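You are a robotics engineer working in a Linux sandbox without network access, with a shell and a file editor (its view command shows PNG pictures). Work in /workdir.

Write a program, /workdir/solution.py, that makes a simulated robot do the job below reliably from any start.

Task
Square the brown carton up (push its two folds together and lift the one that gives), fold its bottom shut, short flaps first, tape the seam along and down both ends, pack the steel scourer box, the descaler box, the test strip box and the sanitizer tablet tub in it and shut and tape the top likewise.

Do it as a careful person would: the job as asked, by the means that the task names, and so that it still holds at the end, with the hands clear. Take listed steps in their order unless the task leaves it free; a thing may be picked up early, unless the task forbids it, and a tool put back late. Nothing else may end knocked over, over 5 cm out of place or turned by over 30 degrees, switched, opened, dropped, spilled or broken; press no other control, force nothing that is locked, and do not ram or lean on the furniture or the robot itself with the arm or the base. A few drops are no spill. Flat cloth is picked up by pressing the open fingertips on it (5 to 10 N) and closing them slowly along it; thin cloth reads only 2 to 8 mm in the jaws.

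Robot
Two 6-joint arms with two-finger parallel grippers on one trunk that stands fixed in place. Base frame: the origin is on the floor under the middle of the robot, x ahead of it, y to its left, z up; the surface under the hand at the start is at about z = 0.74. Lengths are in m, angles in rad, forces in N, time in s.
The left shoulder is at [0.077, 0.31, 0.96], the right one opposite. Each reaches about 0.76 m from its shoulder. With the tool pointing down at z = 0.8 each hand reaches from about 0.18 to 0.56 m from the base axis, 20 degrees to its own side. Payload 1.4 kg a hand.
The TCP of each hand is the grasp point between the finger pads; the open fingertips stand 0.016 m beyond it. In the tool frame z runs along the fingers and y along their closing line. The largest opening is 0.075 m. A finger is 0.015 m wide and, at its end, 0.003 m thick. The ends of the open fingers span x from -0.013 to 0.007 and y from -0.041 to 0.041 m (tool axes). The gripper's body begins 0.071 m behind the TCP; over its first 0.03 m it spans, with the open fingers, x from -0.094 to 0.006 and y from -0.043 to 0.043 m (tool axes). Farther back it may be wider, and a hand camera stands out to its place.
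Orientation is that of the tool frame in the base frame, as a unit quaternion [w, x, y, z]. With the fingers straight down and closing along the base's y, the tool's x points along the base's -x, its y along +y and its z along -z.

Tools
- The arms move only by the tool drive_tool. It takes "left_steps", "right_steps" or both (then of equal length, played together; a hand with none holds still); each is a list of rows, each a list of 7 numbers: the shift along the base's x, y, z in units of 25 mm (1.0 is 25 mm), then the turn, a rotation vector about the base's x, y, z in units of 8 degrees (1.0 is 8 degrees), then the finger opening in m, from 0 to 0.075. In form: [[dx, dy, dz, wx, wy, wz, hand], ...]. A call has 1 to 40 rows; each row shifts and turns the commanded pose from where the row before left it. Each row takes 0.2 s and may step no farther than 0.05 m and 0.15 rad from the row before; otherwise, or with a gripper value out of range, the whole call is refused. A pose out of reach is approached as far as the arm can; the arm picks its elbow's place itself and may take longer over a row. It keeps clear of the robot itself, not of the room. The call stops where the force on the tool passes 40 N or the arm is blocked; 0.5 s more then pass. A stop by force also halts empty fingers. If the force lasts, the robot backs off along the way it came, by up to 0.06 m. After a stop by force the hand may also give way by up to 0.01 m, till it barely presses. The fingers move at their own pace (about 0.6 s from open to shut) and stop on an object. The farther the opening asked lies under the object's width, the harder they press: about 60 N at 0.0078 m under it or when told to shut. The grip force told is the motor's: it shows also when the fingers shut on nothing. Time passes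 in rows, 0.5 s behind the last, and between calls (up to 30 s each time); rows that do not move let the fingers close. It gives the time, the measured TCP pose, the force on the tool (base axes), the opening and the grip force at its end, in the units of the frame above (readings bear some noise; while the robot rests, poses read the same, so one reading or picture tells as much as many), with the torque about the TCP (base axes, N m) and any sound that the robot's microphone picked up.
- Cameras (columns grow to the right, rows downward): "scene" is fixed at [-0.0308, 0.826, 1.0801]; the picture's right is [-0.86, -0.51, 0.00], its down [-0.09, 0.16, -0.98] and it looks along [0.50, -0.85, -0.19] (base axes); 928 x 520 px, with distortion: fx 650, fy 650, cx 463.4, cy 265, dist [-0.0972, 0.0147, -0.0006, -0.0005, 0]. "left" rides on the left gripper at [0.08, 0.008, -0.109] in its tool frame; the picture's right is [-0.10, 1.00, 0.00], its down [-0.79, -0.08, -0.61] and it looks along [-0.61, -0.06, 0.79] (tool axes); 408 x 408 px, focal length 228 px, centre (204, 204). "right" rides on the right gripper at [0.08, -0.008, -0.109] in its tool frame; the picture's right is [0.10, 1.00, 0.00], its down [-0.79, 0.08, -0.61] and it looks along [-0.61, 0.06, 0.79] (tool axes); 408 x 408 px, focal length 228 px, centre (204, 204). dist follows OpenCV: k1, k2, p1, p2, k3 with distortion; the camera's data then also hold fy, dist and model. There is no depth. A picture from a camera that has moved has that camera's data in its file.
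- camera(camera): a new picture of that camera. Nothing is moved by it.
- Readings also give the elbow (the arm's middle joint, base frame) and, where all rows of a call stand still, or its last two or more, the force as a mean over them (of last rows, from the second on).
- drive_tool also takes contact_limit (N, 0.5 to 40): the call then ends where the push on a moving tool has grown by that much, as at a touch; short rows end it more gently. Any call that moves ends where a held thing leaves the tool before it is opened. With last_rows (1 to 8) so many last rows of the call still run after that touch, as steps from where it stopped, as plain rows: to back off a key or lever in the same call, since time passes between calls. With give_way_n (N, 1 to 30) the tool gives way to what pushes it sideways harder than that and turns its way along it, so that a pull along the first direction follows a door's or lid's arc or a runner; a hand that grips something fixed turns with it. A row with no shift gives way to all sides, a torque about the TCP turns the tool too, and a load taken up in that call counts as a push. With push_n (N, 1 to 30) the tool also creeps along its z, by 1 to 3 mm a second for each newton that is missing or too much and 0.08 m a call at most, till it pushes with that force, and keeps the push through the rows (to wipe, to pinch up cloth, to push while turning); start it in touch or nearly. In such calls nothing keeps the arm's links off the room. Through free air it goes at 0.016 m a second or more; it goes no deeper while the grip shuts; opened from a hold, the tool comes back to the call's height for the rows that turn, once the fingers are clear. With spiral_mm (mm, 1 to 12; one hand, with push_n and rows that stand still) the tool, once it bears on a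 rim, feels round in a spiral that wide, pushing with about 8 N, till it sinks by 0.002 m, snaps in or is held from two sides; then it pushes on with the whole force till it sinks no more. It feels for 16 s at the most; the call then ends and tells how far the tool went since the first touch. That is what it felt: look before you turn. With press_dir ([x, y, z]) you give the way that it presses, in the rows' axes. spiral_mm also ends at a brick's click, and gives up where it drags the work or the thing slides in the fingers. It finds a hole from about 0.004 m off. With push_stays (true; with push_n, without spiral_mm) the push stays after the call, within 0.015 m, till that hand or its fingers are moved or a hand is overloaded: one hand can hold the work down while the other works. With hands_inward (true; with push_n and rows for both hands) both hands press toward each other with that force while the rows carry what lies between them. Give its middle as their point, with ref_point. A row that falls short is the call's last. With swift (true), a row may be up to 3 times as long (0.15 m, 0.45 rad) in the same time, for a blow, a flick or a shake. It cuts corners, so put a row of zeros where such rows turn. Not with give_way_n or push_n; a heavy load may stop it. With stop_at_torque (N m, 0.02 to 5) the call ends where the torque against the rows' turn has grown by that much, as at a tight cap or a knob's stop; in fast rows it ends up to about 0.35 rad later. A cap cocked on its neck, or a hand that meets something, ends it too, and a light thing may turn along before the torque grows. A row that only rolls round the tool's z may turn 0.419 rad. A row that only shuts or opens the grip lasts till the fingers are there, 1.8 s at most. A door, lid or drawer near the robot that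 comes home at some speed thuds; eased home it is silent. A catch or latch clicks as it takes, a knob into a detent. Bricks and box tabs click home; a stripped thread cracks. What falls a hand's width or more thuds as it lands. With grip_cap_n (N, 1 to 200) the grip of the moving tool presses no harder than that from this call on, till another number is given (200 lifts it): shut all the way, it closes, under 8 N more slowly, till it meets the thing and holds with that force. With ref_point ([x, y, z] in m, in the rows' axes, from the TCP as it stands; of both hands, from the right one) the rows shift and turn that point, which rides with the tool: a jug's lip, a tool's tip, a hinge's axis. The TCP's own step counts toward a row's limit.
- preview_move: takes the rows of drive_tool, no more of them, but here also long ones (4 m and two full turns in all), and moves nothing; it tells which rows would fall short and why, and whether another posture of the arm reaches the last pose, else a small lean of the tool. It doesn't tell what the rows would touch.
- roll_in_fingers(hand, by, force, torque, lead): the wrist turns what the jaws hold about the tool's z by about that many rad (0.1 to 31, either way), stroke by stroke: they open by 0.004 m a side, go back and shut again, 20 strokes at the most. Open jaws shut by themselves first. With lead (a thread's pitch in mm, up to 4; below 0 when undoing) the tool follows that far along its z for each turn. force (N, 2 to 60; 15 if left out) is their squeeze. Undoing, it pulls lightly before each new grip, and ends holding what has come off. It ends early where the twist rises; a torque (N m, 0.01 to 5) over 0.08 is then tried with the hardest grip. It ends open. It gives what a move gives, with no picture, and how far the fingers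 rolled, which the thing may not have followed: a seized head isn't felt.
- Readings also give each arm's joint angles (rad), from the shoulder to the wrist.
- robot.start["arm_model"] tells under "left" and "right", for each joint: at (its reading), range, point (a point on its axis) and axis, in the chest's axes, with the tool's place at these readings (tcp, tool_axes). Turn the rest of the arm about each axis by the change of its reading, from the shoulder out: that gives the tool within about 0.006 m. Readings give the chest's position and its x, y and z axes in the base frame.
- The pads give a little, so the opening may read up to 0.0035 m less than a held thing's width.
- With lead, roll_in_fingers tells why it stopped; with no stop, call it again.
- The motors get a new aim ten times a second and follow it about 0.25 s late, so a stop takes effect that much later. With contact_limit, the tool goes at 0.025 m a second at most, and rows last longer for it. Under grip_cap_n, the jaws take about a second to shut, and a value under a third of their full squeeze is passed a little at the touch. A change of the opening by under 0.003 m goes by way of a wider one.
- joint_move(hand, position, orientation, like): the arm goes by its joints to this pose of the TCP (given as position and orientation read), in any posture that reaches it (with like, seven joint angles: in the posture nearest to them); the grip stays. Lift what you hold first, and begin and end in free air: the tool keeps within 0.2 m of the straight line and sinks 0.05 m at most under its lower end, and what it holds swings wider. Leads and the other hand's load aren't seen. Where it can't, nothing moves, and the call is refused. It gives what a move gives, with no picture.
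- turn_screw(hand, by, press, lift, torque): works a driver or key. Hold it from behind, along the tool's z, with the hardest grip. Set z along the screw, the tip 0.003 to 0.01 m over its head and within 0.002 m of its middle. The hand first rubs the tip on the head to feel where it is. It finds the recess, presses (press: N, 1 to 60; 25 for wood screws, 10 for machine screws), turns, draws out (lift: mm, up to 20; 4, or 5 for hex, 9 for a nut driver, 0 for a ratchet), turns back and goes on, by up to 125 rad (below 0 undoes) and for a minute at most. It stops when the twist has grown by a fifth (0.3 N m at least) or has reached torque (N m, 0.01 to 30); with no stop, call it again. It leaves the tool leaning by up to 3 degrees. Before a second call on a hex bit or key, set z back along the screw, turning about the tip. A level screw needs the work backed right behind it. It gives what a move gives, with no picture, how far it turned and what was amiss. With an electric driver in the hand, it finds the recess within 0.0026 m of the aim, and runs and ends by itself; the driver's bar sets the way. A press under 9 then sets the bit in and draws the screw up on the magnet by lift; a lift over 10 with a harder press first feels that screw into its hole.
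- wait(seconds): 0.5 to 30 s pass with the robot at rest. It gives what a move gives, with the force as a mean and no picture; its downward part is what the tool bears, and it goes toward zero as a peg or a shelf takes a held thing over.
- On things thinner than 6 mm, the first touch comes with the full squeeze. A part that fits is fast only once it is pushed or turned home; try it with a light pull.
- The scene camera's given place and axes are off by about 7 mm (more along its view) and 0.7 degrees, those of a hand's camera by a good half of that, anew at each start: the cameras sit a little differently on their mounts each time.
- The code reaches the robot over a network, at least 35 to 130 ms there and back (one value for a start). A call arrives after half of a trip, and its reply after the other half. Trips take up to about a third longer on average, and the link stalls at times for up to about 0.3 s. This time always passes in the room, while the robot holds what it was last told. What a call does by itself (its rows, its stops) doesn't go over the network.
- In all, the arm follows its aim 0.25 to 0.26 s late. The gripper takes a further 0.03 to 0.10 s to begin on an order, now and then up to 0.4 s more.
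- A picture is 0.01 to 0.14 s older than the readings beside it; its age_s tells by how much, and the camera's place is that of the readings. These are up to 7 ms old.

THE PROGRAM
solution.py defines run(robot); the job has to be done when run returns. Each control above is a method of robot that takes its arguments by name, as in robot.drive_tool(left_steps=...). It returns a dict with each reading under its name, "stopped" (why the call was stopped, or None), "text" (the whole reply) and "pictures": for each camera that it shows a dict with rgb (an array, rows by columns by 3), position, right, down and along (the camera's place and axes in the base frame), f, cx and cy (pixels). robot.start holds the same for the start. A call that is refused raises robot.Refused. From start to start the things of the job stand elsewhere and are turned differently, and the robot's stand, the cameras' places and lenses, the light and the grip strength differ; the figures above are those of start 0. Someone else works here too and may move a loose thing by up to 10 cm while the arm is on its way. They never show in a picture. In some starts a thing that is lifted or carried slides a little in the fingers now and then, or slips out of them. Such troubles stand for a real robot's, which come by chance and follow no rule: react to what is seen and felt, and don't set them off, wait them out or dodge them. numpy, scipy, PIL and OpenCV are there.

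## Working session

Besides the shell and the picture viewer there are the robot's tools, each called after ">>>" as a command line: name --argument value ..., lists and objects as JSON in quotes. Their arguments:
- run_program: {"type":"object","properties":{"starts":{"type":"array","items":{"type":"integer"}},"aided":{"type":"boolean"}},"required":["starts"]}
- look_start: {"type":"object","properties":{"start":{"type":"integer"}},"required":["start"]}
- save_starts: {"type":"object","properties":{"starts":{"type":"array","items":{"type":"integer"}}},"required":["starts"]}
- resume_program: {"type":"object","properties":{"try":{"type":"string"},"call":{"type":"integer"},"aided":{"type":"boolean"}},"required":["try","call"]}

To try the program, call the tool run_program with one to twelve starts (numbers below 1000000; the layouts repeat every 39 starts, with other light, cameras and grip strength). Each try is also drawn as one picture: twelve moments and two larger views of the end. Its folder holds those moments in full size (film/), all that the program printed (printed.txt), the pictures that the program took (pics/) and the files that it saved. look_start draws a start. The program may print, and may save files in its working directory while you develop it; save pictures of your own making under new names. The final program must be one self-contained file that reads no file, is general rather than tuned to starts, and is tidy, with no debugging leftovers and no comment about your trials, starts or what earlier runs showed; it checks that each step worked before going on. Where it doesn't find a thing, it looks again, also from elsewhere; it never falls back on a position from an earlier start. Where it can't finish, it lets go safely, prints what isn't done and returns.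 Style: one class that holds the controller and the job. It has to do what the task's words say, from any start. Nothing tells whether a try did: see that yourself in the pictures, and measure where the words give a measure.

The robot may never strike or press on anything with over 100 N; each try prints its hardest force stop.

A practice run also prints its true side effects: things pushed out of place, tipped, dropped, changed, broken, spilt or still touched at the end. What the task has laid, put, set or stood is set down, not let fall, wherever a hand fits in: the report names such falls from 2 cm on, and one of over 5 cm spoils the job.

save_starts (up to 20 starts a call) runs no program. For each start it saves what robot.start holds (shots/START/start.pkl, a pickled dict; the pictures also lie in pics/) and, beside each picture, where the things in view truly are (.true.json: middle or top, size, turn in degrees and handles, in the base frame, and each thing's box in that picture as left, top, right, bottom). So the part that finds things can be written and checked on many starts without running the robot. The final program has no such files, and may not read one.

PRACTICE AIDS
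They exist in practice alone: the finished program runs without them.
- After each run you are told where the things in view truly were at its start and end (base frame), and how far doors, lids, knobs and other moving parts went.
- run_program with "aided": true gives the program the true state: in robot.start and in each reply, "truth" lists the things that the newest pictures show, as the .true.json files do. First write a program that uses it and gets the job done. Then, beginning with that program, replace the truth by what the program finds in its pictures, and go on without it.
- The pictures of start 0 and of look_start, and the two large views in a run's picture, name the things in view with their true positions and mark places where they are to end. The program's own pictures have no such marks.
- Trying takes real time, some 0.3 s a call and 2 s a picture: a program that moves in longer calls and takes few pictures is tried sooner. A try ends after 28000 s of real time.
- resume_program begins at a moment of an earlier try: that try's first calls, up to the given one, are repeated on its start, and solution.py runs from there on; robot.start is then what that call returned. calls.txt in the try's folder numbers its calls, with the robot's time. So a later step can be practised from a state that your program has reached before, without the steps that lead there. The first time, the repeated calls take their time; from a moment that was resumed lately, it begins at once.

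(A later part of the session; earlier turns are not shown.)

```bash
cd /workdir && cat src/b_ctl.py src/b_plan.py
```

```text
class CartonJob:
    """Controller of both arms, perception and the steps of the job."""

    def __init__(self, robot):
        self.robot = robot
        self.reply = robot.start
        self.errors = {h: np.zeros(15) for h in SIDE}
        self.first_joints = {h: self.read_joints(h) for h in SIDE}
        self.opening = {h: OPEN for h in SIDE}
        self.payload = {h: (0.0, np.zeros(3)) for h in SIDE}
        self.held = {h: np.zeros((0, 4)) for h in SIDE}
        self.obstacles = {'table': [block([0.5, 0, TABLE - 0.1], [3, 3, 0.2])], 'platform': PLATFORM}
        self.carton, self.items, self.unpacked, self.squared = {}, {}, list(ITEMS), False
        self.rips, self.notch_height = 0, 0.013
        self.edge = self.gun = self.gun_home = self.gun_stand = self.grasp = None
        self.command, self.aim, self.lag, self.wrench = {}, {}, {}, {}
        for hand in SIDE:
            self.take_command(hand)

    # ------------------------------------------------------------------ arm control

    def read_joints(self, hand):
        q, s = self.reply[hand + '_joint angles'], -SIDE[hand]
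        return np.array([s * q[0], q[1], q[3], q[4], -s * (q[5] - np.pi / 2), s * q[6]])

    def place(self, hand, joints, at=(0, 0, 0), errors=None):
        """Where the tool point `at` truly is at these motor angles, and the tool's orientation."""
        errors = self.errors[hand] if errors is None else errors
        p, R, _ = forward(hand, joints + errors[:6])
        return p + R @ at + errors[6:9], R

    def pose(self, hand, at=(0, 0, 0)):
        return self.place(hand, self.read_joints(hand), at)

    def aimed(self, hand, at=(0, 0, 0)):
        return self.place(hand, self.aim[hand], at)

    def take_command(self, hand):
        """Take the pose in which the hand stands as the robot's command."""
        w, x, y, z = self.reply[hand + '_orientation']
        self.command[hand] = np.array(self.reply[hand + '_position']), Rotation.from_quat([x, y, z, w]).as_matrix()
        self.aim[hand] = self.read_joints(hand)
        self.lag[hand], self.wrench[hand] = np.zeros(6), np.zeros(6)

    def stay(self, hand):
        """After a move that was cut short, tell the robot anew to hold the hand where it is."""
        self.take_command(hand)
        with contextlib.suppress(self.robot.Refused):
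            self.reply = self.robot.joint_move(hand=hand, position=self.reply[hand + '_position'], orientation=self.reply[hand + '_orientation'],
                                               like=self.reply[hand + '_joint angles'])

    def solve(self, hand, p, R, at=(0, 0, 0)):
        """Motor angles that put the tool point `at` at this pose, or just short of it, and their distance from the limits."""
        a = inverse(hand, np.asarray(p) - R @ at - self.errors[hand][6:9], R) - self.errors[hand][:6]
        a += np.clip(LOW[2] + 0.1 - a[2], 0, 0.5) * np.array([0, -0.5, 1, -0.5, 0, 0])
        return a, min((a - LOW).min(), (HIGH - a).min())

    def move(self, step=0.03, rows=1, **paths):
        """Drive one or both hands through waypoints, both in time with each other.

        A waypoint is a dict with any of p (place of the tool point `at`), R, w (opening) and F (force
        to exert there), or with q for motor angles; what is left out stays as it is.
        """
        paths = {h: path if isinstance(path, list) else [path] for h, path in paths.items()}
        now = {h: (self.aim[h], self.opening[h], self.wrench[h]) for h in paths}
        samples = {h: [] for h in paths}
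        for k in range(max(map(len, paths.values()))):
            legs = {h: self.leg(h, now[h], path[k] if k < len(path) else {}, step) for h, path in paths.items()}
            count = max(rows, *(n for n, _ in legs.values()))
            for h, (_, along) in legs.items():
                samples[h] += [along((i + 1) / count) for i in range(count)]
                now[h] = samples[h][-1]
        self.play(samples)

    def leg(self, hand, start, to, step):
        """The number of rows that one leg of a path needs, and its state as a function of progress."""
        a0, opening, wrench0 = start
        at = np.asarray(to.get('at', (0, 0, 0)), float)
        p0, R0 = self.place(hand, a0, at)
        p1, R1 = np.asarray(to.get('p', p0), float), to.get('R', R0)
        spin = turn_vector(R1 @ R0.T)
        wrench1 = wrench0
        if 'F' in to:
            wrench1 = np.r_[to['F'], np.cross(R1 @ at, to['F'])]
        if 'q' in to:
            need = np.abs((to['q'] - a0) * [1.3, 1.3, 1.3, 1, 1, 0.8]).max() / min(0.1, 3 * step)
        else:
            need = max(np.linalg.norm(p1 - p0) / step, np.linalg.norm(spin) / min(0.1, 5 * step))

        def along(f):
            if 'q' in to:
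                a = a0 + f * (to['q'] - a0)
            else:
                a, margin = self.solve(hand, p0 + f * (p1 - p0), turn(f * spin) @ R0, at)
                if margin < -0.03:
                    raise Failed(f'the {hand} arm cannot reach {np.round(p1, 3)}')
            return a, float(to.get('w', opening)), wrench0 + f * (wrench1 - wrench0)

        return int(np.ceil(need + np.linalg.norm(wrench1[:3] - wrench0[:3]) / 2.5 - 1e-6)), along

    def play(self, samples):
        """Send the samples as rows. The command leads by what friction, payload and pressing take."""
        rows = {h: [] for h in samples}
        for step in zip(*samples.values()):
            targets = {}
            for hand, (a, opening, wrench) in zip(samples, step):
                change = a - self.aim[hand]
                wanted = np.sign(change) * friction(a) - self.lag[hand]
                self.lag[hand] += np.clip(wanted, -3 * np.abs(change), 3 * np.abs(change))
                self.aim[hand], self.opening[hand], self.wrench[hand] = a, opening, wrench
                weight, centre = self.payload[hand]
                torque = jacobian(hand, a, np.zeros(3)).T @ wrench + jacobian(hand, a, centre)[2] * weight
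                lead = self.lag[hand] + torque / STIFFNESS
                lead /= max(1, np.linalg.norm(forward(hand, a + lead)[0] - forward(hand, a)[0]) / 0.085)
                p, R, _ = forward(hand, np.clip(a + lead, LOW + 0.01, HIGH - 0.01))
                targets[hand] = p - self.command[hand][0], turn_vector(R @ self.command[hand][1].T)
                self.command[hand] = p, R
            parts = int(max(max(np.linalg.norm(d) / 0.049, np.linalg.norm(t) / 0.148) for d, t in targets.values())) + 1
            for hand, (d, t) in targets.items():
                rows[hand] += [[*(d / parts / 0.025).tolist(), *(t / parts / rad(8)).tolist(), self.opening[hand]]] * parts
        for k in range(0, max(map(len, rows.values())), 40):
            self.reply = self.robot.drive_tool(**{h + '_steps': r[k:k + 40] for h, r in rows.items()})
            self.rips += len(re.findall(r'\brip\b', self.reply['text']))
            if self.reply['stopped'] or 'out of reach' in self.reply['text']:
                why = self.reply['stopped'] or 'out of reach'
                for hand in SIDE:
                    self.stay(hand)
                raise Failed(f'a move was stopped ({why})')

    def settle(self, *hands, within=0.001, tries=5):
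        """Take out what friction leaves of the position error of hands that touch nothing."""
        for _ in range(tries):
            off = [h for h in hands if np.linalg.norm(self.pose(h, TIP)[0] - self.aimed(h, TIP)[0]) > within]
            if not off:
                break
            for hand in off:
                error = self.aim[hand] - self.read_joints(hand)
                way = np.sign(error)
                lag = way * np.maximum(way * (self.lag[hand] + error), 0.75 * friction(self.aim[hand]))
                self.lag[hand] = np.where(np.abs(error) * LEVER > within / 2, np.clip(lag, -0.08, 0.08), self.lag[hand])
            self.move(**{hand: {} for hand in off})

    def follow(self, paths, first=0, last=None, step=0.015):
        self.move(step, **{hand: path[first:last] for hand, path in paths.items()})

    def push(self, paths, first=0, last=None, within=0.005, most=4):
        """Follow waypoints against a resistance along their `way`, harder or softer where a hand trails or leads; tells whether they got through."""
        extra = dict.fromkeys(paths, 0.0)
        for ways in list(zip(*paths.values()))[first:last]:
            for _ in range(3):
                self.move(0.012, **{h: dict(to, F=to['F'] + extra[h] * to['way']) for h, to in zip(paths, ways)})
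                behind = {h: (to['p'] - self.pose(h, to['at'])[0]) @ to['way'] for h, to in zip(paths, ways)}
                for hand, to in zip(paths, ways):
                    give = to['way'] @ jacobian(hand, self.aim[hand], to['at'])[:3]
                    extra[hand] = np.clip(extra[hand] + 0.7 * behind[hand] / (give / STIFFNESS @ give), -most / 2, most)
                if max(behind.values()) < within:
                    break
            if max(behind.values()) > 3 * within:
                return False
        return True

    def withdraw(self):
        """Ease off, and raise the hands from whatever they touch."""
        with contextlib.suppress(Failed):
            self.move(**{hand: dict(F=np.zeros(3)) for hand in SIDE})
        for hand in SIDE:
            self.stay(hand)
            p, R = self.aimed(hand)
            if p[2] < TABLE + 0.24:
                a, margin = self.solve(hand, p + 0.09 * UP - 0.015 * R[:, 2], R)
                with contextlib.suppress(Failed):
                    self.move(0.015, **{hand: dict(q=a if margin > 0 else self.aim[hand] - [0, 0.22, 0, 0, 0, 0])})

    # ------------------------------------------------------------------ planning

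    def slabs(self, *but):
        return np.array([s for name, slabs in self.obstacles.items() if name not in but for s in slabs])

    def balls(self, hand, joints, openings):
        centres, radii, keep = arm_balls(hand, joints + self.errors[hand][:6], openings, self.held[hand])
        return centres + self.errors[hand][6:9], radii, keep

    def postures(self, hand, path):
        """The motor angles at each of these waypoints."""
        if 'q' in path[0]:
            return np.array([to['q'] for to in path])
        p = np.array([to['p'] - to['R'] @ to['at'] if 'at' in to else to['p'] for to in path])
        return inverse(hand, p - self.errors[hand][6:9], np.array([to['R'] for to in path])) - self.errors[hand][:6]

    def shortfalls(self, paths, fixed):
        """By how much these paths lack joint range and clearance: 0 is ample, from 1 on they cannot be run.

        The robot stops short of its platform and its own arms by its readings, so those gaps count without their errors.
        A waypoint's `avoid` holds blocks that stand there at that moment only, `spare` a gap for the fingertips too.
        """
        lacks, balls = {}, {h: self.balls(h, self.aim[h][None], [self.opening[h]]) for h in SIDE if h not in paths}
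        for hand, path in paths.items():
            a = self.postures(hand, path)
            centres, radii, keep = balls[hand] = self.balls(hand, a, [to.get('w', self.opening[hand]) for to in path])
            room, wanted = gaps(centres, fixed), np.maximum(keep, [[to.get('spare', -1)] for to in path])
            if 'avoid' in path[0]:
                blocks = [to.get('avoid', path[0]['avoid']) for to in path]
                room = np.minimum(room, gaps(centres, np.array([np.resize(b, (max(map(len, blocks)), 8, 3)) for b in blocks])))
            p, _, (shoulder, elbow, *_) = forward(hand, a)
            as_read = centres - (self.place(hand, a)[0] - p)[:, None]
            own = np.stack([shoulder + f * (elbow - shoulder) for f in np.linspace(0, 1, 7)] + [shoulder - 0.05 * UP, shoulder - 0.1 * UP], 1)
            lacks[hand, 'joints'] = np.c_[np.maximum(LOW + 0.16 - a, a + 0.16 - HIGH) / 0.15, (0.8 - a[:, 2]) / 0.4]
            lacks[hand, 'things'] = (wanted + radii - room) / np.maximum(wanted, 0.008)
            lacks[hand, 'platform'] = (0.027 + radii - gaps(as_read, PLATFORM)) / 0.015
            lacks[hand, 'own arm'] = (0.09 - (distances(as_read, own).min(2) - radii)[:, :len(TOOL_BALLS)].min(1)) / 0.028
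            lacks[hand, 'jumps'] = np.abs(np.diff(a, axis=0)) - (9 if 'apart' in path[0] else 1.2)
        (left, left_radii, _), (right, right_radii, _) = balls['left'], balls['right']
        lacks['other arm'] = 1 - ((distances(left, right) - right_radii).min(2) - left_radii) / 0.025
        self.lacks = lacks
        return np.maximum(np.concatenate([lack.ravel() for lack in lacks.values()]), 0)

    def choose(self, plan, usual, spread, but=(), tries=6):
        """The parameters near the usual ones for which `plan` gives paths with ample room, and their worst shortfall."""
        fixed, usual, spread = self.slabs(*but), np.asarray(usual, float), np.asarray(spread, float)
        random, best = np.random.default_rng(0), None
        for k in range(tries):
            fit = least_squares(lambda x: np.r_[self.shortfalls(plan(*(usual + spread * x)), fixed), 0.3 * x],
                                random.uniform(-1.8, 1.8, len(usual)) * (k > 0), bounds=(-2, 2), max_nfev=25, ftol=0.003)
            best = fit if best is None or fit.cost < best.cost else best
            worst = best.fun[:-len(usual)].max()
            if worst < 0.5:
                break
        return usual + spread * best.x, worst

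    def planned(self, plan, usual, spread, but=()):
        x, worst = self.choose(plan, usual, spread, but)
        if worst > 1:
            raise Failed('there is no room for the arms')
        return plan(*x)

    def free_spot(self, size, usual, spread):
        """A pose near the usual one at which a footprint of this size is on the table, clear of other things and of the gun's own place."""
        things = self.slabs('table', 'carton')
        home = gun_slabs(*self.gun_home)
        rim = np.array([(a, b, 0) for a in np.linspace(-1, 1, 9) for b in np.linspace(-1, 1, 9) if 1 in (abs(a), abs(b))]) * [*size, 0] / 2

        def misfit(x):
            spot = usual + spread * x
            points = rim @ rz(spot[2]).T + [spot[0], spot[1], TABLE + 0.02]
            lacks = np.r_[(0.025 - gaps(points, things)) / 0.005, (self.edge + 0.11 - spot[0]) / 0.01, -gaps(points, home) / 0.015 * self.squared]
            return np.r_[np.maximum(lacks, 0), x]

        return usual + spread * least_squares(misfit, np.zeros(3)).x

    def approach(self, paths):
        self.travel(**{hand: path[0] for hand, path in paths.items()})

    def travel(self, **goals):
        """Bring the hands through free air to these waypoints, round whatever stands between."""
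        ends = {h: self.postures(h, [to])[0] for h, to in goals.items()}
        widths = {h: to.get('w', self.opening[h]) for h, to in goals.items()}

        def plan(*x):
            paths = {}
            for (hand, end), bends in zip(ends.items(), np.reshape(x, (-1, 2, 6))):
                f = np.linspace(0, 1, 13)[1:, None]
                way = self.aim[hand] + f * (end - self.aim[hand]) + np.sin(np.pi * f * [1, 2]) @ bends
                paths[hand] = [dict(q=q, w=np.interp(t, [0.3, 0.7], [self.opening[hand], widths[hand]]), spare=min(0.025, 0.15 * min(t, 1 - t)))
                               for q, t in zip(way, f[:, 0])]
            return paths

        self.move(step=0.04, **self.planned(plan, np.zeros(12 * len(goals)), np.full(12 * len(goals), 0.4)))
```

```bash
cd /workdir && cat src/g_job.py src/z_dev.py; sed -n 1,110p src/a_head.py
```

```text
    # ------------------------------------------------------------------ the job

    def attempt(self, step, *arguments):
        """Run a step and tell whether it got through. If not, the hands are taken back."""
        try:
            step(*arguments)
            return True
        except (Failed, self.robot.Refused) as failure:
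            print(f'Trouble: {failure}.')
            self.withdraw()
            return False

    def insist(self, step, *arguments):
        if not any(self.attempt(step, *arguments) for _ in range(3)):
            raise Failed('a step has failed three times')

    def square(self):
        for _ in range(4):
            self.attempt(self.square_up)
            self.find_carton(*(dict(corner=rad(angle)) for angle in (2, 30, 55, 75, 88)))
            if self.carton['corner'] > rad(78):
                self.squared = True
                return
        raise Failed('the carton does not stay square')

    def roll_to(self, roll):
        for _ in range(5):
            before = self.carton['roll']
            if abs(before - roll) < 0.1:
                return
            self.attempt(self.roll_over)
            self.find_carton(dict(roll=before), dict(roll=before - np.pi / 2))
        raise Failed('the carton does not turn over')

    def fold_flaps(self):
        for _ in range(3):
            self.attempt(self.fold_short_flaps, 158 if self.unpacked else 141)
            self.find_carton()
            folded = self.attempt(self.fold_long_flaps)
            self.find_carton()
            if folded:
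                return
        raise Failed('the flaps do not stay folded')

    def tape(self):
        """Tape the right half of the seam and the right end, turn the carton round and do the same again."""
        for half in range(2):
            self.insist(self.take_gun, TO_TAPE)
            if not half:
                self.hold_flaps()
            self.tape_seam()
            if not half:
                self.lift_left()
            self.find_carton()
            self.back_carton()
            self.tape_end()
            self.lift_left()
            self.put_gun(self.gun_stand)
            self.find_carton()
            if not half:
                self.turn_round()

    def pack(self):
        self.find_items()
        self.park('left')
        for _ in range(16):
            if not self.unpacked:
                return self.find_carton()
            if not self.attempt(self.pack_next):
                self.find_items()
        raise Failed(f'the {self.unpacked[0]} cannot be packed')

    def return_gun(self):
        self.insist(self.take_gun, TO_CARRY)
        self.put_gun(self.gun_home)
        self.park(*SIDE)

    def stages(self):
        return [('finding the things', self.insist, self.survey), ('laying the tape gun ready', self.insist, self.stand_gun),
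                ('squaring the carton up', self.square), ('turning its bottom up', self.roll_to, -np.pi),
                ('folding its bottom shut', self.fold_flaps), ('taping its bottom', self.tape),
                ('standing it upright', self.roll_to, -2 * np.pi), ('packing it', self.pack),
                ('folding its top shut', self.fold_flaps), ('taping its top', self.tape), ('putting the tape gun back', self.return_gun)]

import pickle, os, sys, traceback, time
np.set_printoptions(precision=4, suppress=True, linewidth=200)
LOG = open('log.txt', 'a', buffering=1) if not globals().get('OFFLINE') else open(os.devnull, 'w')
def mm(v): return np.round(np.asarray(v) * 1e3).astype(int).tolist()
def dg(v): return np.round(np.degrees(v)).astype(int).tolist()
class Spy:
    def __init__(s, r, n): s.r = r; s.n = n; s.start = r.start; s.Refused = r.Refused; s.last = []; s.t = 0
    def __getattr__(s, k):
        def f(**kw):
            o = getattr(s.r, k)(**kw); s.n += 1; s.t = o.get('t', s.t)
            if k == 'camera': s.last.append(o)
            else:
                s.last = []
                extra = [l for l in o['text'].split('\n') if not l.startswith(('left_', 'right_', 't:', 'chest', 'stops so far', 'stopped in', 'left joints', 'right joints'))]
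                if extra or o['stopped']: print('  >>', s.n, o['stopped'] or '', *extra, file=LOG)
            return o
        return f
def caller(k=2):
    f = sys._getframe(k)
    while f.f_code.co_name in ('follow', 'look_at', '<listcomp>', 'approach', 'look', 'planned', 'choose', 'f'): f = f.f_back
    return f.f_code.co_name
class Dev(CartonJob):
    dry = False; trust = True; hover = False
    def note(s, *a): print('  ', s.robot.n, *[mm(x) if isinstance(x, np.ndarray) else x for x in a], file=LOG)
    def ck(s, name):
        d = {k: v for k, v in s.__dict__.items() if k not in ('robot', 'lacks')}
        if not s.dry: pickle.dump((s.robot.n, d), open(f'ck_{name}.pkl', 'wb'))
        print('CK', name, s.robot.n, 't=%.0f' % s.robot.t, file=LOG)
    def things(s): return {t['name'].replace('brown carton', 'bc'): t for o in s.robot.last for t in o.get('truth', [])}
    def snap(s, *cams):
        for c in cams: s.robot.camera(camera=c)
        return s.things()
    def look(s, hand):
        if s.dry: return dict(hand=hand)
        v = CartonJob.look(s, hand); T = {t['name'].replace('brown carton', 'bc'): t for t in s.robot.last[-1].get('truth', [])}
        d = {k: x for k, x in v.items() if k not in ('chroma', 'hidden', 'rgb')}
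        pickle.dump(dict(d, png=cv2.imencode('.png', v['rgb'])[1], truth=T, carton=dict(s.carton), errors=s.errors, gunpose=s.gun, items=dict(s.items), grasp=s.grasp, tag=caller(), n=s.robot.n), open('view_%04d.pkl' % s.robot.n, 'wb')); return v
    def st(s, tag, *hands, at=(0, 0, 0)):
        for h in hands:
            p, R = s.pose(h, at); p1, R1 = s.aimed(h, at)
            s.note(tag, h[0], p, 'e', p - p1, dg(turn_vector(R @ R1.T)), 'F', s.reply[h + '_wrist_force'], 'w', s.reply[h + '_width'])
    def follow(s, paths, first=0, last=None, step=0.015):
        CartonJob.follow(s, paths, first, last, step)
        if not s.dry: s.note(caller(), first, last, *[x for h, p in paths.items() for at in [p[first:last][-1].get('at', (0, 0, 0))] for x in (h[0], s.pose(h, at)[0] - s.aimed(h, at)[0])])
    def push(s, paths, first=0, last=None, **k):
        n = s.robot.n; ok = CartonJob.push(s, paths, first, last, **k)
        if not s.dry: s.note('push', ok, s.robot.n - n, 'calls', *[x for h, p in paths.items() for to in [p[first:last][-1]] for x in (h[0], s.pose(h, to['at'])[0] - to['p'], np.round(s.wrench[h][:3], 1).tolist())])
        return ok
    def approach(s, paths):
        CartonJob.approach(s, paths)
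        if s.hover and not s.dry: s.look('left')
    def choose(s, plan, usual, *a, **k):
        t = time.time(); x, worst = CartonJob.choose(s, plan, usual, *a, **k); name = plan.__qualname__.split('.')[1]
        s.worst = getattr(s, 'worst', {}); why = s.why(plan(*x), k.get('but', a[1] if len(a) > 1 else ())) if worst > .6 else ''
        if name != 'plan_carry': s.worst[name] = max(s.worst.get(name, (0, '')), (worst, why))
        if name not in ('travel', 'plan_carry', 'look_at', 'hold_flaps', 'back_carton') or worst > .7 and name != 'plan_carry' or worst < .9 and name == 'plan_carry': s.note('plan', name, *(['%.3g' % v for v in x] if name != 'travel' else []), '| %.2f %.1fs' % (worst, time.time() - t), why)
        return x, worst
    def why(s, paths, but):
        s.shortfalls(paths, s.slabs(*but))
        out = [(l.max(), f'{k if isinstance(k, str) else k[0][0] + " " + k[1]} {[int(i) for i in np.unravel_index(l.argmax(), l.shape)]}') for k, l in s.lacks.items() if l.size]
        return '; '.join('%s %.1f' % (n, v) for v, n in sorted(out)[::-1][:2])
    def attempt(s, step, *a):
        def logged(*a):
            try: step(*a)
            except Failed as e: s.note('FAILED', step.__name__, e, [(f.name, f.lineno) for f in traceback.extract_tb(e.__traceback__)][1:]); print(s.robot.n, step.__name__, end=' '); raise
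        return CartonJob.attempt(s, logged, *a)
    def true_carton(s, T):
        c = dict(s.carton); p = None
        for a, b in (('bc left wall', 'bc right wall'), ('bc', 'bc back wall')):
            if a in T and b in T: p = (np.array(T[a]['centre']) + T[b]['centre']) / 2
        if p is None or 'bc' not in T: return None
        yaw = rad(T['bc']['yaw']); c.update(x=p[0], y=p[1], yaw=yaw + np.pi * np.round((c['yaw'] - yaw) / np.pi), z=p[2])
        for n in ('left', 'right'):
            if f'bc {n} wall' in T: c['corner'] = rad(T[f'bc {n} wall']['now'])
        for end in ('bottom', 'top'):
            f = lambda *ns: [T[f'bc {n} {end} flap']['now'] for n in ns if f'bc {n} {end} flap' in T]
            c[end] = pairs(*[np.mean(f(*ns) or [np.degrees(c[end][k])]) for k, ns in enumerate((('front', 'back'), ('left', 'right')))])
        return c
    def make_out_carton(s, views, otherwise):
        if s.dry: return True
        t = time.process_time(); was = dict(s.carton); ok = CartonJob.make_out_carton(s, views, otherwise); t = time.process_time() - t; got = dict(s.carton); s.carton = was
        T = s.snap('scene') if s.robot.last and 'truth' in s.robot.last[-1] else {}; c = s.true_carton(T); s.carton = got
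        end = s.upper_end(); s.note('carton', ok, int(s.info[0]), float(s.info[1]), '%.1fs' % t, 'at', mm([got['x'], got['y']]), dg([got['yaw'], got['roll'], got['corner']]), dg(got[end]), 'moved', mm([got['x'] - was['x'], got['y'] - was['y']]), dg(got['yaw'] - was['yaw']))
        if c:
            z = c.pop('z'); pickle.dump((T, c, [otherwise]), open('true_%04d.pkl' % s.robot.n, 'wb'))
            s.note('   true: err', mm([got['x'] - c['x'], got['y'] - c['y']]), dg([got['yaw'] - c['yaw'], got['corner'] - c['corner']]), 'z', mm(z - carton_model(**c)[::3].mean((0, 1))[2]), {n[3:].replace(' flap', '').replace('bottom', 'b'): round(t['now']) for n, t in sorted(T.items()) if t.get('now', 0) > 3 and n not in ('bc back wall', 'bc right wall')})
            if not s.trust:
                c['roll'] = min([was['roll']] + [o['roll'] for o in otherwise if 'roll' in o], key=lambda r: abs(z - carton_model(**dict(c, roll=r))[::3].mean((0, 1))[2]))
                s.note_carton(**c); return True
        return ok
    def make_out_gun(s, views, near):
        if s.dry: return True
        ok = CartonJob.make_out_gun(s, views, near); t = s.things().get('red tape gun')
        s.note('gun', ok, caller(3), *([s.gun[:2], dg(s.gun[2]), 'moved', s.gun[:2] - near[:2]] if ok else []), *(['err', s.gun[:2] - t['centre'][:2], dg(s.gun[2] - rad(t['yaw'])), 'tilt', t['tilt']] if ok and t else []))
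        return ok
    def make_out_item(s, views, name, **k):
        if s.dry: return True
        was = s.items.get(name); ok = CartonJob.make_out_item(s, views, name, **k); t = s.things().get(name)
        if ok and s.items[name] is not was or caller() == 'carry_item':
            p, yaw, size = s.items[name]
            s.note('item', name[:8], ok, caller(), p[:2], dg(yaw), 'SIDE' * (size != ITEMS[name]), *(['moved', (p - was[0])[:2]] if was else []), *(['err', p[:2] - t['centre'][:2], round((np.degrees(yaw) - t['yaw'] + 90) % 180 - 90)] if t else []))
        return ok
    def carry_item(s, name, hand, path):
        ok = CartonJob.carry_item(s, name, hand, path)
        if ok and not s.dry:
            t = s.snap(hand).get(name); m, u, v = s.carton_axes()
            if t: s.note('set down', name[:8], hand, np.array(t['centre']), 'in carton', (t['centre'] - m) @ np.c_[u, v], round((t['yaw'] - np.degrees(s.carton['yaw']) + 90) % 180 - 90), 'tilt', t['tilt'])
        return ok
    def tape_seam(s): n = s.rips; CartonJob.tape_seam(s); s.note('seam rips', s.rips - n)
    def tape_end(s): n = s.rips; CartonJob.tape_end(s); s.note('end rips', s.rips - n)
    def chain(s, first=0, last=None):
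        for k, (name, step, *a) in list(enumerate(s.stages()))[first:last]:
            s.stage = name; print('==', k, name, file=LOG); step(*a); s.ck(k + 1)
def which(j):
    p = j.robot.start['right_position']
    return min(range(39), key=lambda k: np.abs(np.subtract(pickle.load(open(f'/workdir/shots/{k}/start.pkl', 'rb'))['right_position'], p)).sum())
def Rx(d): return rx(rad(d))
def Ry(d): return ry(rad(d))
def Rz(d): return rz(rad(d))
def A(*x): return np.array(x, float)
def run(robot):
    n = 0; d = None
    if RESUME: n, d = pickle.load(open('/workdir/runs/%s/ck_%s.pkl' % RESUME, 'rb'))
    j = Dev(Spy(robot, n))
    if d: j.__dict__.update(d); j.reply = robot.start if 'left_position' in robot.start else j.reply
    try: script(j); print('done', j.robot.n)
    except Exception as e: print(traceback.format_exc(), file=LOG); print('END', j.robot.n, getattr(j, 'stage', ''), repr(e))
import contextlib
import functools
import itertools
import re

import cv2
import numpy as np
from scipy.ndimage import binary_fill_holes, map_coordinates
from scipy.optimize import least_squares
from scipy.spatial.transform import Rotation

SIDE = {'left': 1, 'right': -1}
TABLE = 0.74
UP = np.array([0, 0, 1.0])
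DOWN = np.diag([-1.0, 1, -1])
CORNERS = np.array(list(itertools.product((0, 1.0), repeat=3)))

# Arm: link frames, joint limits, joint stiffness (N m / rad) and the lag that friction causes (rad).
FLANGE = np.array([[0, 0, 1], [0, 1, 0], [-1, 0, 0.0]])
WRIST_TO_TCP = np.array([0.044, 0, 0.1663])
LOW = np.array([-2.5, -1.536, 0.3, -1.536, -1.536, -2.059])
HIGH = np.array([2.5, 2.059, 3.054, 1.536, 1.536, 2.059])
LEVER = np.array([0.45, 0.45, 0.35, 0.25, 0.18, 0.06])
STIFFNESS = np.array([80, 80, 80, 10, 10, 10.0])
LAG = np.radians([0.22, 0.1, 0.62, 0.8, 0.8, 0.72])
OPEN = 0.075
TIP = np.array([0.005, 0, 0.016])
OUTER_TIP = TIP - [0, OPEN / 2, 0]
CAMERA = np.array([0.08, 0, -0.109])

# Views of the flat carton that tell most about each arm's errors: distance, dip, swing and roll.
SURVEY = {'right': ((0.44, 55, -40, 40), (0.34, 40, -50, -60), (0.34, 70, -10, 50), (0.38, 45, 30, 80), (0.42, 40, 45, 10)),
          'left': ((0.44, 45, -20, -80), (0.42, 40, 25, -70), (0.26, 45, 20, 30), (0.42, 40, -40, 30), (0.44, 55, -55, 40))}

# Balls (x, y, z, radius) that cover one finger, from its pad outward, and the rest of the hand.
FINGER_BALLS = np.array([(-3, 2, 11, 5), (-3, 3, 0, 7), (-5, 6, -18, 11), (-25, 5, -18, 9), (-7, 8, -38, 14), (-30, 8, -38, 14), (-50, 6, -40, 10),
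                         (-8, 11, -60, 15), (-35, 11, -60, 15), (-62, 10, -58, 13), (-85, 10, -60, 11)]) / 1000
HAND_BALLS = np.array([*itertools.product((-77, -44, -11), (-27, 0, 27), [-85], [19]), (-44, 0, -115, 33), (-44, 0, -145, 33),
                       (-44, 0, -180, 34), (15, 0, -125, 10), (40, 0, -125, 10), (62, 0, -125, 10), (87, 0, -120, 21)]) / 1000
TOOL_BALLS = np.r_[FINGER_BALLS, FINGER_BALLS * [1, -1, 1, 1], HAND_BALLS]

# Outlines of the open fingertips in the right hand's picture (px), and the points that they start from.
TIP_OUTLINES = (np.array([(-21, 25), (-3, 0), (0, 0), (2, 2), (3, 12), (1, 27)], float),
                np.array([(-7, 27), (-7, 11), (-3.5, 1.5), (-1, 0), (2, 0.5), (16, 25)], float))
TIP_POINTS = np.array([[0.0068, -0.0385, 0.0145], [0.0066, 0.0397, 0.0145]])
HAND_OUTLINE = np.array([(142, 165), (110, 195), (45, 243), (2, 300), (60, 408), (340, 408), (385, 298), (272, 176),
                         (252, 180), (252, 300), (205, 300), (195, 272), (143, 268), (151, 185)], float)

# Views of the standing carton from its two ends, tried in turn.
END_VIEWS = (dict(left=(0.45, 42, -25, -70), right=(0.42, 44, 36, 65)), dict(left=(0.45, 50, -10, 0), right=(0.42, 55, 10, 0)))

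# Carton: inner length and width, height of the long walls, flap length, board thickness.
LENGTH, WIDTH, HEIGHT, FLAP, BOARD = 0.24, 0.17, 0.112, 0.086, 0.0035
END, FLANK = LENGTH / 2 + BOARD, WIDTH / 2 + BOARD

WORK_SPOT = np.array([0.39, -0.2, -1.3])

# Where the end walls are squeezed after 1, 2 and 3 quarter turns: toward the robot and upward from their middle.
PIVOTS = {1: (0.038, 0), 2: (0.05, 0.004), 3: (0.038, 0.01)}

# Things to pack: their size, and their place in the carton, along and across it. The short flaps pass over the low ones.
ITEMS = {'steel scourer box': (0.095, 0.055, 0.045), 'descaler box': (0.09, 0.05, 0.036), 'test strip box': (0.075, 0.04, 0.026),
         'sanitizer tablet tub': (0.05, 0.05, 0.045)}
BERTHS = dict(zip(ITEMS, ((0, 0.031), (-0.074, -0.036), (0.081, -0.038), (0.0075, -0.035))))

# Hue (degrees), saturation, and how strictly other hues are left out.
COLOURS = {'card': (35, 0.36, 0.8), 'gun': (2, 0.8, 1.6), 'floor': (15, 0.4, 2.5),
           **dict(zip(ITEMS, ((218, 0.45, 1), (134, 0.25, 0.7), (49, 0.75, 1.5), (-10, 0.6, 1.6))))}

# Tape gun, in its own axes: x from the handle to the nose, z up as it lies.
GUN_HEIGHT, GUN_WEIGHT, GUN_MIDDLE, HANDLE_WIDTH = 0.029, 4.5, np.array([0.02, 0, 0]), 0.022
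ROLL, ROLLER, ROLLER_RADIUS = np.array([0.0376, 0.0077, 0]), np.array([0.1405, -0.05, 0]), 0.013
GUN_BALLS = np.array([(-138, -17, 0, 18), (-105, -17, 0, 18), (-70, -17, 0, 18), (-35, -17, 0, 18), (105, -35, 0, 28),
                      *[(37 + 32 * np.cos(a), 7.5 + 32 * np.sin(a), 0, 29) for a in np.arange(6) * np.pi / 3],
                      (140, -50, 15, 14), (140, -50, -15, 14), (127, -25, 15, 14), (127, -25, -15, 14)]) / 1000


def turn(vector):
    return Rotation.from_rotvec(np.asarray(vector, float)).as_matrix()


def turn_vector(matrix):
    return Rotation.from_matrix(matrix).as_rotvec()


def axis_turn(axis, angle):
    R = np.zeros(np.shape(angle) + (3, 3))
    i, k = (axis + 1) % 3, (axis + 2) % 3
    R[..., axis, axis] = 1
    R[..., i, i] = R[..., k, k] = np.cos(angle)
    R[..., k, i] = np.sin(angle)
    R[..., i, k] = -R[..., k, i]
    return R


rx, ry, rz = (functools.partial(axis_turn, axis) for axis in range(3))


def rad(degrees):
    return np.radians(degrees)


def unit(v):
    return np.asarray(v, float) / np.linalg.norm(v)


def heading(a):
    return np.array([np.cos(a), np.sin(a), 0])
```

```bash
cd /workdir && sed -n 110,260p src/a_head.py; ls runs | tail -20; cut -c1-200 runs/062*/log.txt | grep -v heard
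```

```text
def frame(z, x):
    """The orientation with this z axis whose x axis is nearest to the given one."""
    z = unit(z)
    x = unit(x - z * (z @ x))
    return np.c_[x, np.cross(z, x), z]


def arm_base(hand):
    return np.array([0.06, 0.3 * SIDE[hand], 0.96])


def forward(hand, joints):
    """TCP position, tool orientation and the shoulder, elbow and two wrist points, for one or many sets of joint angles."""
    a = joints.T
    swung = rz(a[0])
    upper, fore, last = (swung @ ry(angle) for angle in (a[1], a[1] + a[2] - np.pi / 2, a[1] + a[2] + a[3] - np.pi / 2))
    shoulder = arm_base(hand) + 0.02 * swung[..., 0]
    elbow = shoulder + 0.264 * upper[..., 2]
    pitch = elbow + fore @ [0.245, 0, 0.06]
    wrist = pitch + 0.074 * last[..., 0]
    R = last @ rz(a[4]) @ rx(a[5]) @ FLANGE
    return wrist + R @ WRIST_TO_TCP, R, (shoulder, elbow, pitch, wrist, fore[..., 2], last[..., 2])


def inverse(hand, p, R):
    """Joint angles for one or many TCP poses. If a pose is too far away, the elbow bends backward."""
    x, y, z = (p - R @ WRIST_TO_TCP - arm_base(hand)).T
    yaw = np.arctan2(y, x)
    M = np.moveaxis(rz(-yaw) @ R @ FLANGE.T, (-2, -1), (0, 1))
    pitch = np.arctan2(-M[2, 0], M[0, 0])
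    pitch += 2 * np.pi * (pitch < -np.pi / 2)
    r, z = np.hypot(x, y) - 0.02 - 0.074 * np.cos(pitch), z + 0.074 * np.sin(pitch)
    upper, fore = 0.264, np.hypot(0.245, 0.06)
    c = (r * r + z * z - upper ** 2 - fore ** 2) / (2 * upper * fore)
    bend = np.arccos(np.clip(c, -1, 1)) - 3 * np.maximum(c - 1, 0)
    shoulder = np.arctan2(r, z) - np.arctan2(fore * np.sin(bend), upper + fore * np.cos(bend))
    elbow = bend + np.arctan2(0.06, 0.245)
    return np.array([yaw, shoulder, elbow, pitch - shoulder - elbow + np.pi / 2,
                     np.arcsin(np.clip(M[1, 0], -1, 1)), np.arctan2(-M[1, 2], M[1, 1])]).T


def jacobian(hand, a, at):
    """Velocity and turn rate of the tool point `at` for each joint."""
    p, R, (shoulder, elbow, pitch, wrist, _, swing) = forward(hand, a)
    side = rz(a[0])[:, 1]
    axes = np.array([UP, side, side, side, swing, R[:, 2]])
    pivots = np.array([arm_base(hand), shoulder, elbow, pitch, wrist, wrist])
    return np.c_[np.cross(axes, p + R @ at - pivots), axes].T


def friction(a):
    """How far each joint lags behind its command. The shoulder's friction grows with its load."""
    reach = 0.264 * np.sin(a[1]) + 0.252 * np.sin(a[1] + a[2] - 0.24)
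    return LAG + [0, rad(2.6) * abs(reach), 0, 0, 0, 0]


def arm_balls(hand, joints, openings, held):
    """Balls that cover an arm in each of several postures: their centres, their radii and the gap that each should keep."""
    p, R, (shoulder, elbow, pitch, wrist, fore, swing) = forward(hand, joints)
    tool = np.r_[TOOL_BALLS, held]
    spread = np.r_[np.repeat([0.5, -0.5], len(FINGER_BALLS)), np.zeros(len(HAND_BALLS) + len(held))]
    centres = p[:, None] + (tool[:, :3] + np.outer(openings, spread)[..., None] * [0, 1, 0]) @ R.transpose(0, 2, 1)
    links = [shoulder + f * (elbow - shoulder) for f in (0.5, 0.75, 1)] + [wrist + 0.04 * swing]
    links += [pitch + f * (elbow + 0.06 * fore - pitch) for f in np.linspace(0, 1, 6)]
    keep = np.r_[np.clip(-0.25 * TOOL_BALLS[:, 2] - 0.002, -0.005, 0.015), np.full(len(held), -0.012), np.full(len(links), 0.02)]
    return np.concatenate([centres, np.stack(links, 1)], 1), np.r_[tool[:, 3], np.full(len(links), 0.04)], keep


def distances(points, others):
    """From each point to each of the others, in each of several postures."""
    squares = (points ** 2).sum(-1)[..., None] + (others ** 2).sum(-1)[..., None, :] - 2 * points @ others.swapaxes(-1, -2)
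    return np.sqrt(np.abs(squares))


def gaps(points, slabs):
    """The distance of each point from the nearest block. With a leading axis, each set of points has its own blocks."""
    edges = slabs[..., [4, 2, 1], :] - slabs[..., :1, :]
    size = np.linalg.norm(edges, axis=-1, keepdims=True)
    axes = edges / size
    middle = axes @ (slabs[..., 0, :] + slabs[..., 7, :])[..., None] / 2
    along = axes.reshape(*axes.shape[:-3], -1, 3) @ points.swapaxes(-1, -2)
    beyond = np.abs(along.reshape(*along.shape[:-2], -1, 3, along.shape[-1]) - middle) - size / 2
    return (np.sqrt((np.maximum(beyond, 0) ** 2).sum(-2)) + np.minimum(beyond.max(-2), 0)).min(-2)


def block(centre, size, axes=np.eye(3)):
    edges = (axes * size).T
    return slab(centre - edges.sum(0) / 2, *edges)


def slab(corner, a, b, c):
    """The eight corners of the block that three edges span."""
    return corner + CORNERS @ np.array([a, b, c])


def drum(centre, radius, height):
    return np.array([centre + radius * heading(a) + z * UP for a in np.arange(16) * np.pi / 8 for z in (-height / 2, height / 2)])


def carton_slabs(corner, bottom, top):
    """Walls and flaps about the carton's middle: x along the long walls, z from bottom to top.

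    `corner` is the angle between the walls, `bottom` and `top` how far the four flaps are folded in.
    """
    long, short = np.array([LENGTH, 0, 0]), WIDTH * heading(-corner)
    start, slabs = -(long + short) / 2, []
    for k, side in enumerate((long, short, -long, -short)):
        along = unit(side)
        out = np.array([-along[1], along[0], 0])
        half = HEIGHT / 2 - k % 2 * 0.004
        slabs.append(slab(start - half * UP, side, 2 * half * UP, BOARD * out))
        for end, fold in ((-UP, bottom[k]), (UP, top[k])):
            way, face = np.cos(fold) * end - np.sin(fold) * out, np.cos(fold) * out + np.sin(fold) * end
            hinge = start + half * end + BOARD / 2 * out + 0.003 * along
            slabs.append(slab(hinge - BOARD / 2 * face, side - 0.006 * along, FLAP * way, BOARD * face))
        start = start + side
    return np.array(slabs)


def carton_model(x, y, yaw, roll, corner, bottom, top):
    """The carton on the table. `yaw` points along the long walls to the right, `roll` turns it about that line."""
    slabs = carton_slabs(corner, bottom, top) @ (rz(yaw) @ rx(roll)).T
    return slabs + [x, y, TABLE - slabs[..., 2].min()]


def flat_carton(x, y, yaw):
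    return carton_model(x, y, yaw, -np.pi / 2, rad(2), np.zeros(4), np.zeros(4))


def pairs(long, short):
    """Fold angles of the four flaps of one end, from degrees."""
    return rad([long, short, long, short])


def gun_slabs(x, y, yaw):
    parts = (((-0.088, -0.02, 0), (0.13, 0.022, 0.028)), (ROLL, (0.11, 0.11, 0.054)), ((0.12, -0.04, 0), (0.07, 0.05, 0.056)))
    return np.array([block(np.array(centre), size) for centre, size in parts]) @ rz(yaw).T + [x, y, TABLE + GUN_HEIGHT]


def gun_reds(x, y, yaw):
    """The red parts of the tape gun: the hub of its roll, and its handle."""
    parts = drum(ROLL + 0.0245 * UP, 0.0375, 0.001), block(np.array([-0.0875, -0.02, 0]), (0.127, 0.021, 0.027))
    return [part @ rz(yaw).T + [x, y, TABLE + GUN_HEIGHT] for part in parts]


def item_pieces(size, x, y, yaw):
    """The coloured part of an item: a whole box, or the lid of the round tub."""
    if size[0] == size[1]:
        return [drum(np.array([x, y, TABLE + size[2] - 0.0065]), size[0] / 2 - 0.0005, 0.011)]
    return [block(np.array([x, y, TABLE + size[2] / 2]), size, rz(yaw))]
057_start29
057_start5
057_start8
058_start0
058_start13
058_start16
058_start25
058_start29
058_start32
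058_start37
058_start5
058_start8
059_start0
060_start16
060_start25
060_start29
060_start32
060_start5
061_start29
062_start29
   86 plan roll_over 19 22.1 25.3 28.3 12.1 -4.39 30 -32.7 9.44 28.5 -42.7 13 | 0.05 0.5s 
   88 roll_over 1 2 l [-2, 3, 0] r [-4, 1, -6]
   92 roll 2 l [-6, -41, -7] r [4, -41, -2] e [-3, -2, -6] [3, 0, -1] tilt -0 corner [92.4]
   94 roll 3 l [-2, -42, -6] r [1, -43, -2] e [1, -3, -5] [2, -2, -2] tilt 0 corner [92.2]
   96 roll 4 l [0, -43, 0] r [3, -39, 5] e [4, -13, -15] [2, 8, 4] tilt 9 corner [95.0]
   98 roll 5 l [-7, -38, 17] r [-2, -31, 17] e [0, -11, -13] [1, 2, -2] tilt 33 corner [96.4]
   100 roll 6 l [-5, -11, 35] r [-21, 37, 55] e [12, -6, 14] [-16, -7, 0] tilt 75 corner [130.7]
   102 roll 7 l [-5, -15, 40] r [-30, 73, 75] e [21, -8, 27] [-30, -8, 8] tilt 68 corner [128.0]
   104 roll 8 l [-8, -2, 68] r [-24, 124, 70] e [24, -6, 34] [-36, -11, 13] tilt 80 corner [112.3]
   106 roll 9 l [-7, -1, 67] r [-20, 131, 52] e [27, -1, 41] [-37, -13, 12] tilt 84 corner [112.7]
   108 roll 10 l [-16, 3, 46] r [14, 142, 41] e [7, -2, 11] [-11, -4, -1] tilt 87 corner [99.3]
   110 roll 11 l [-43, 3, 31] r [42, 146, 45] e [1, -1, -4] [-3, 0, 3] tilt 87 corner [99.3]
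   112 roll 12 l [-61, 4, 84] r [63, 148, 94] e [2, 0, -1] [-2, 2, 2] tilt 87 corner [99.3]
   116 carton True 178 0.51 0.3s at [327, -211] [-109, -180, 97] [-1, 0, 3, -1] moved [-72, -11] -35
   116    true: err [1, 8] [1, -2] z -1 {'left wall': 99}
```

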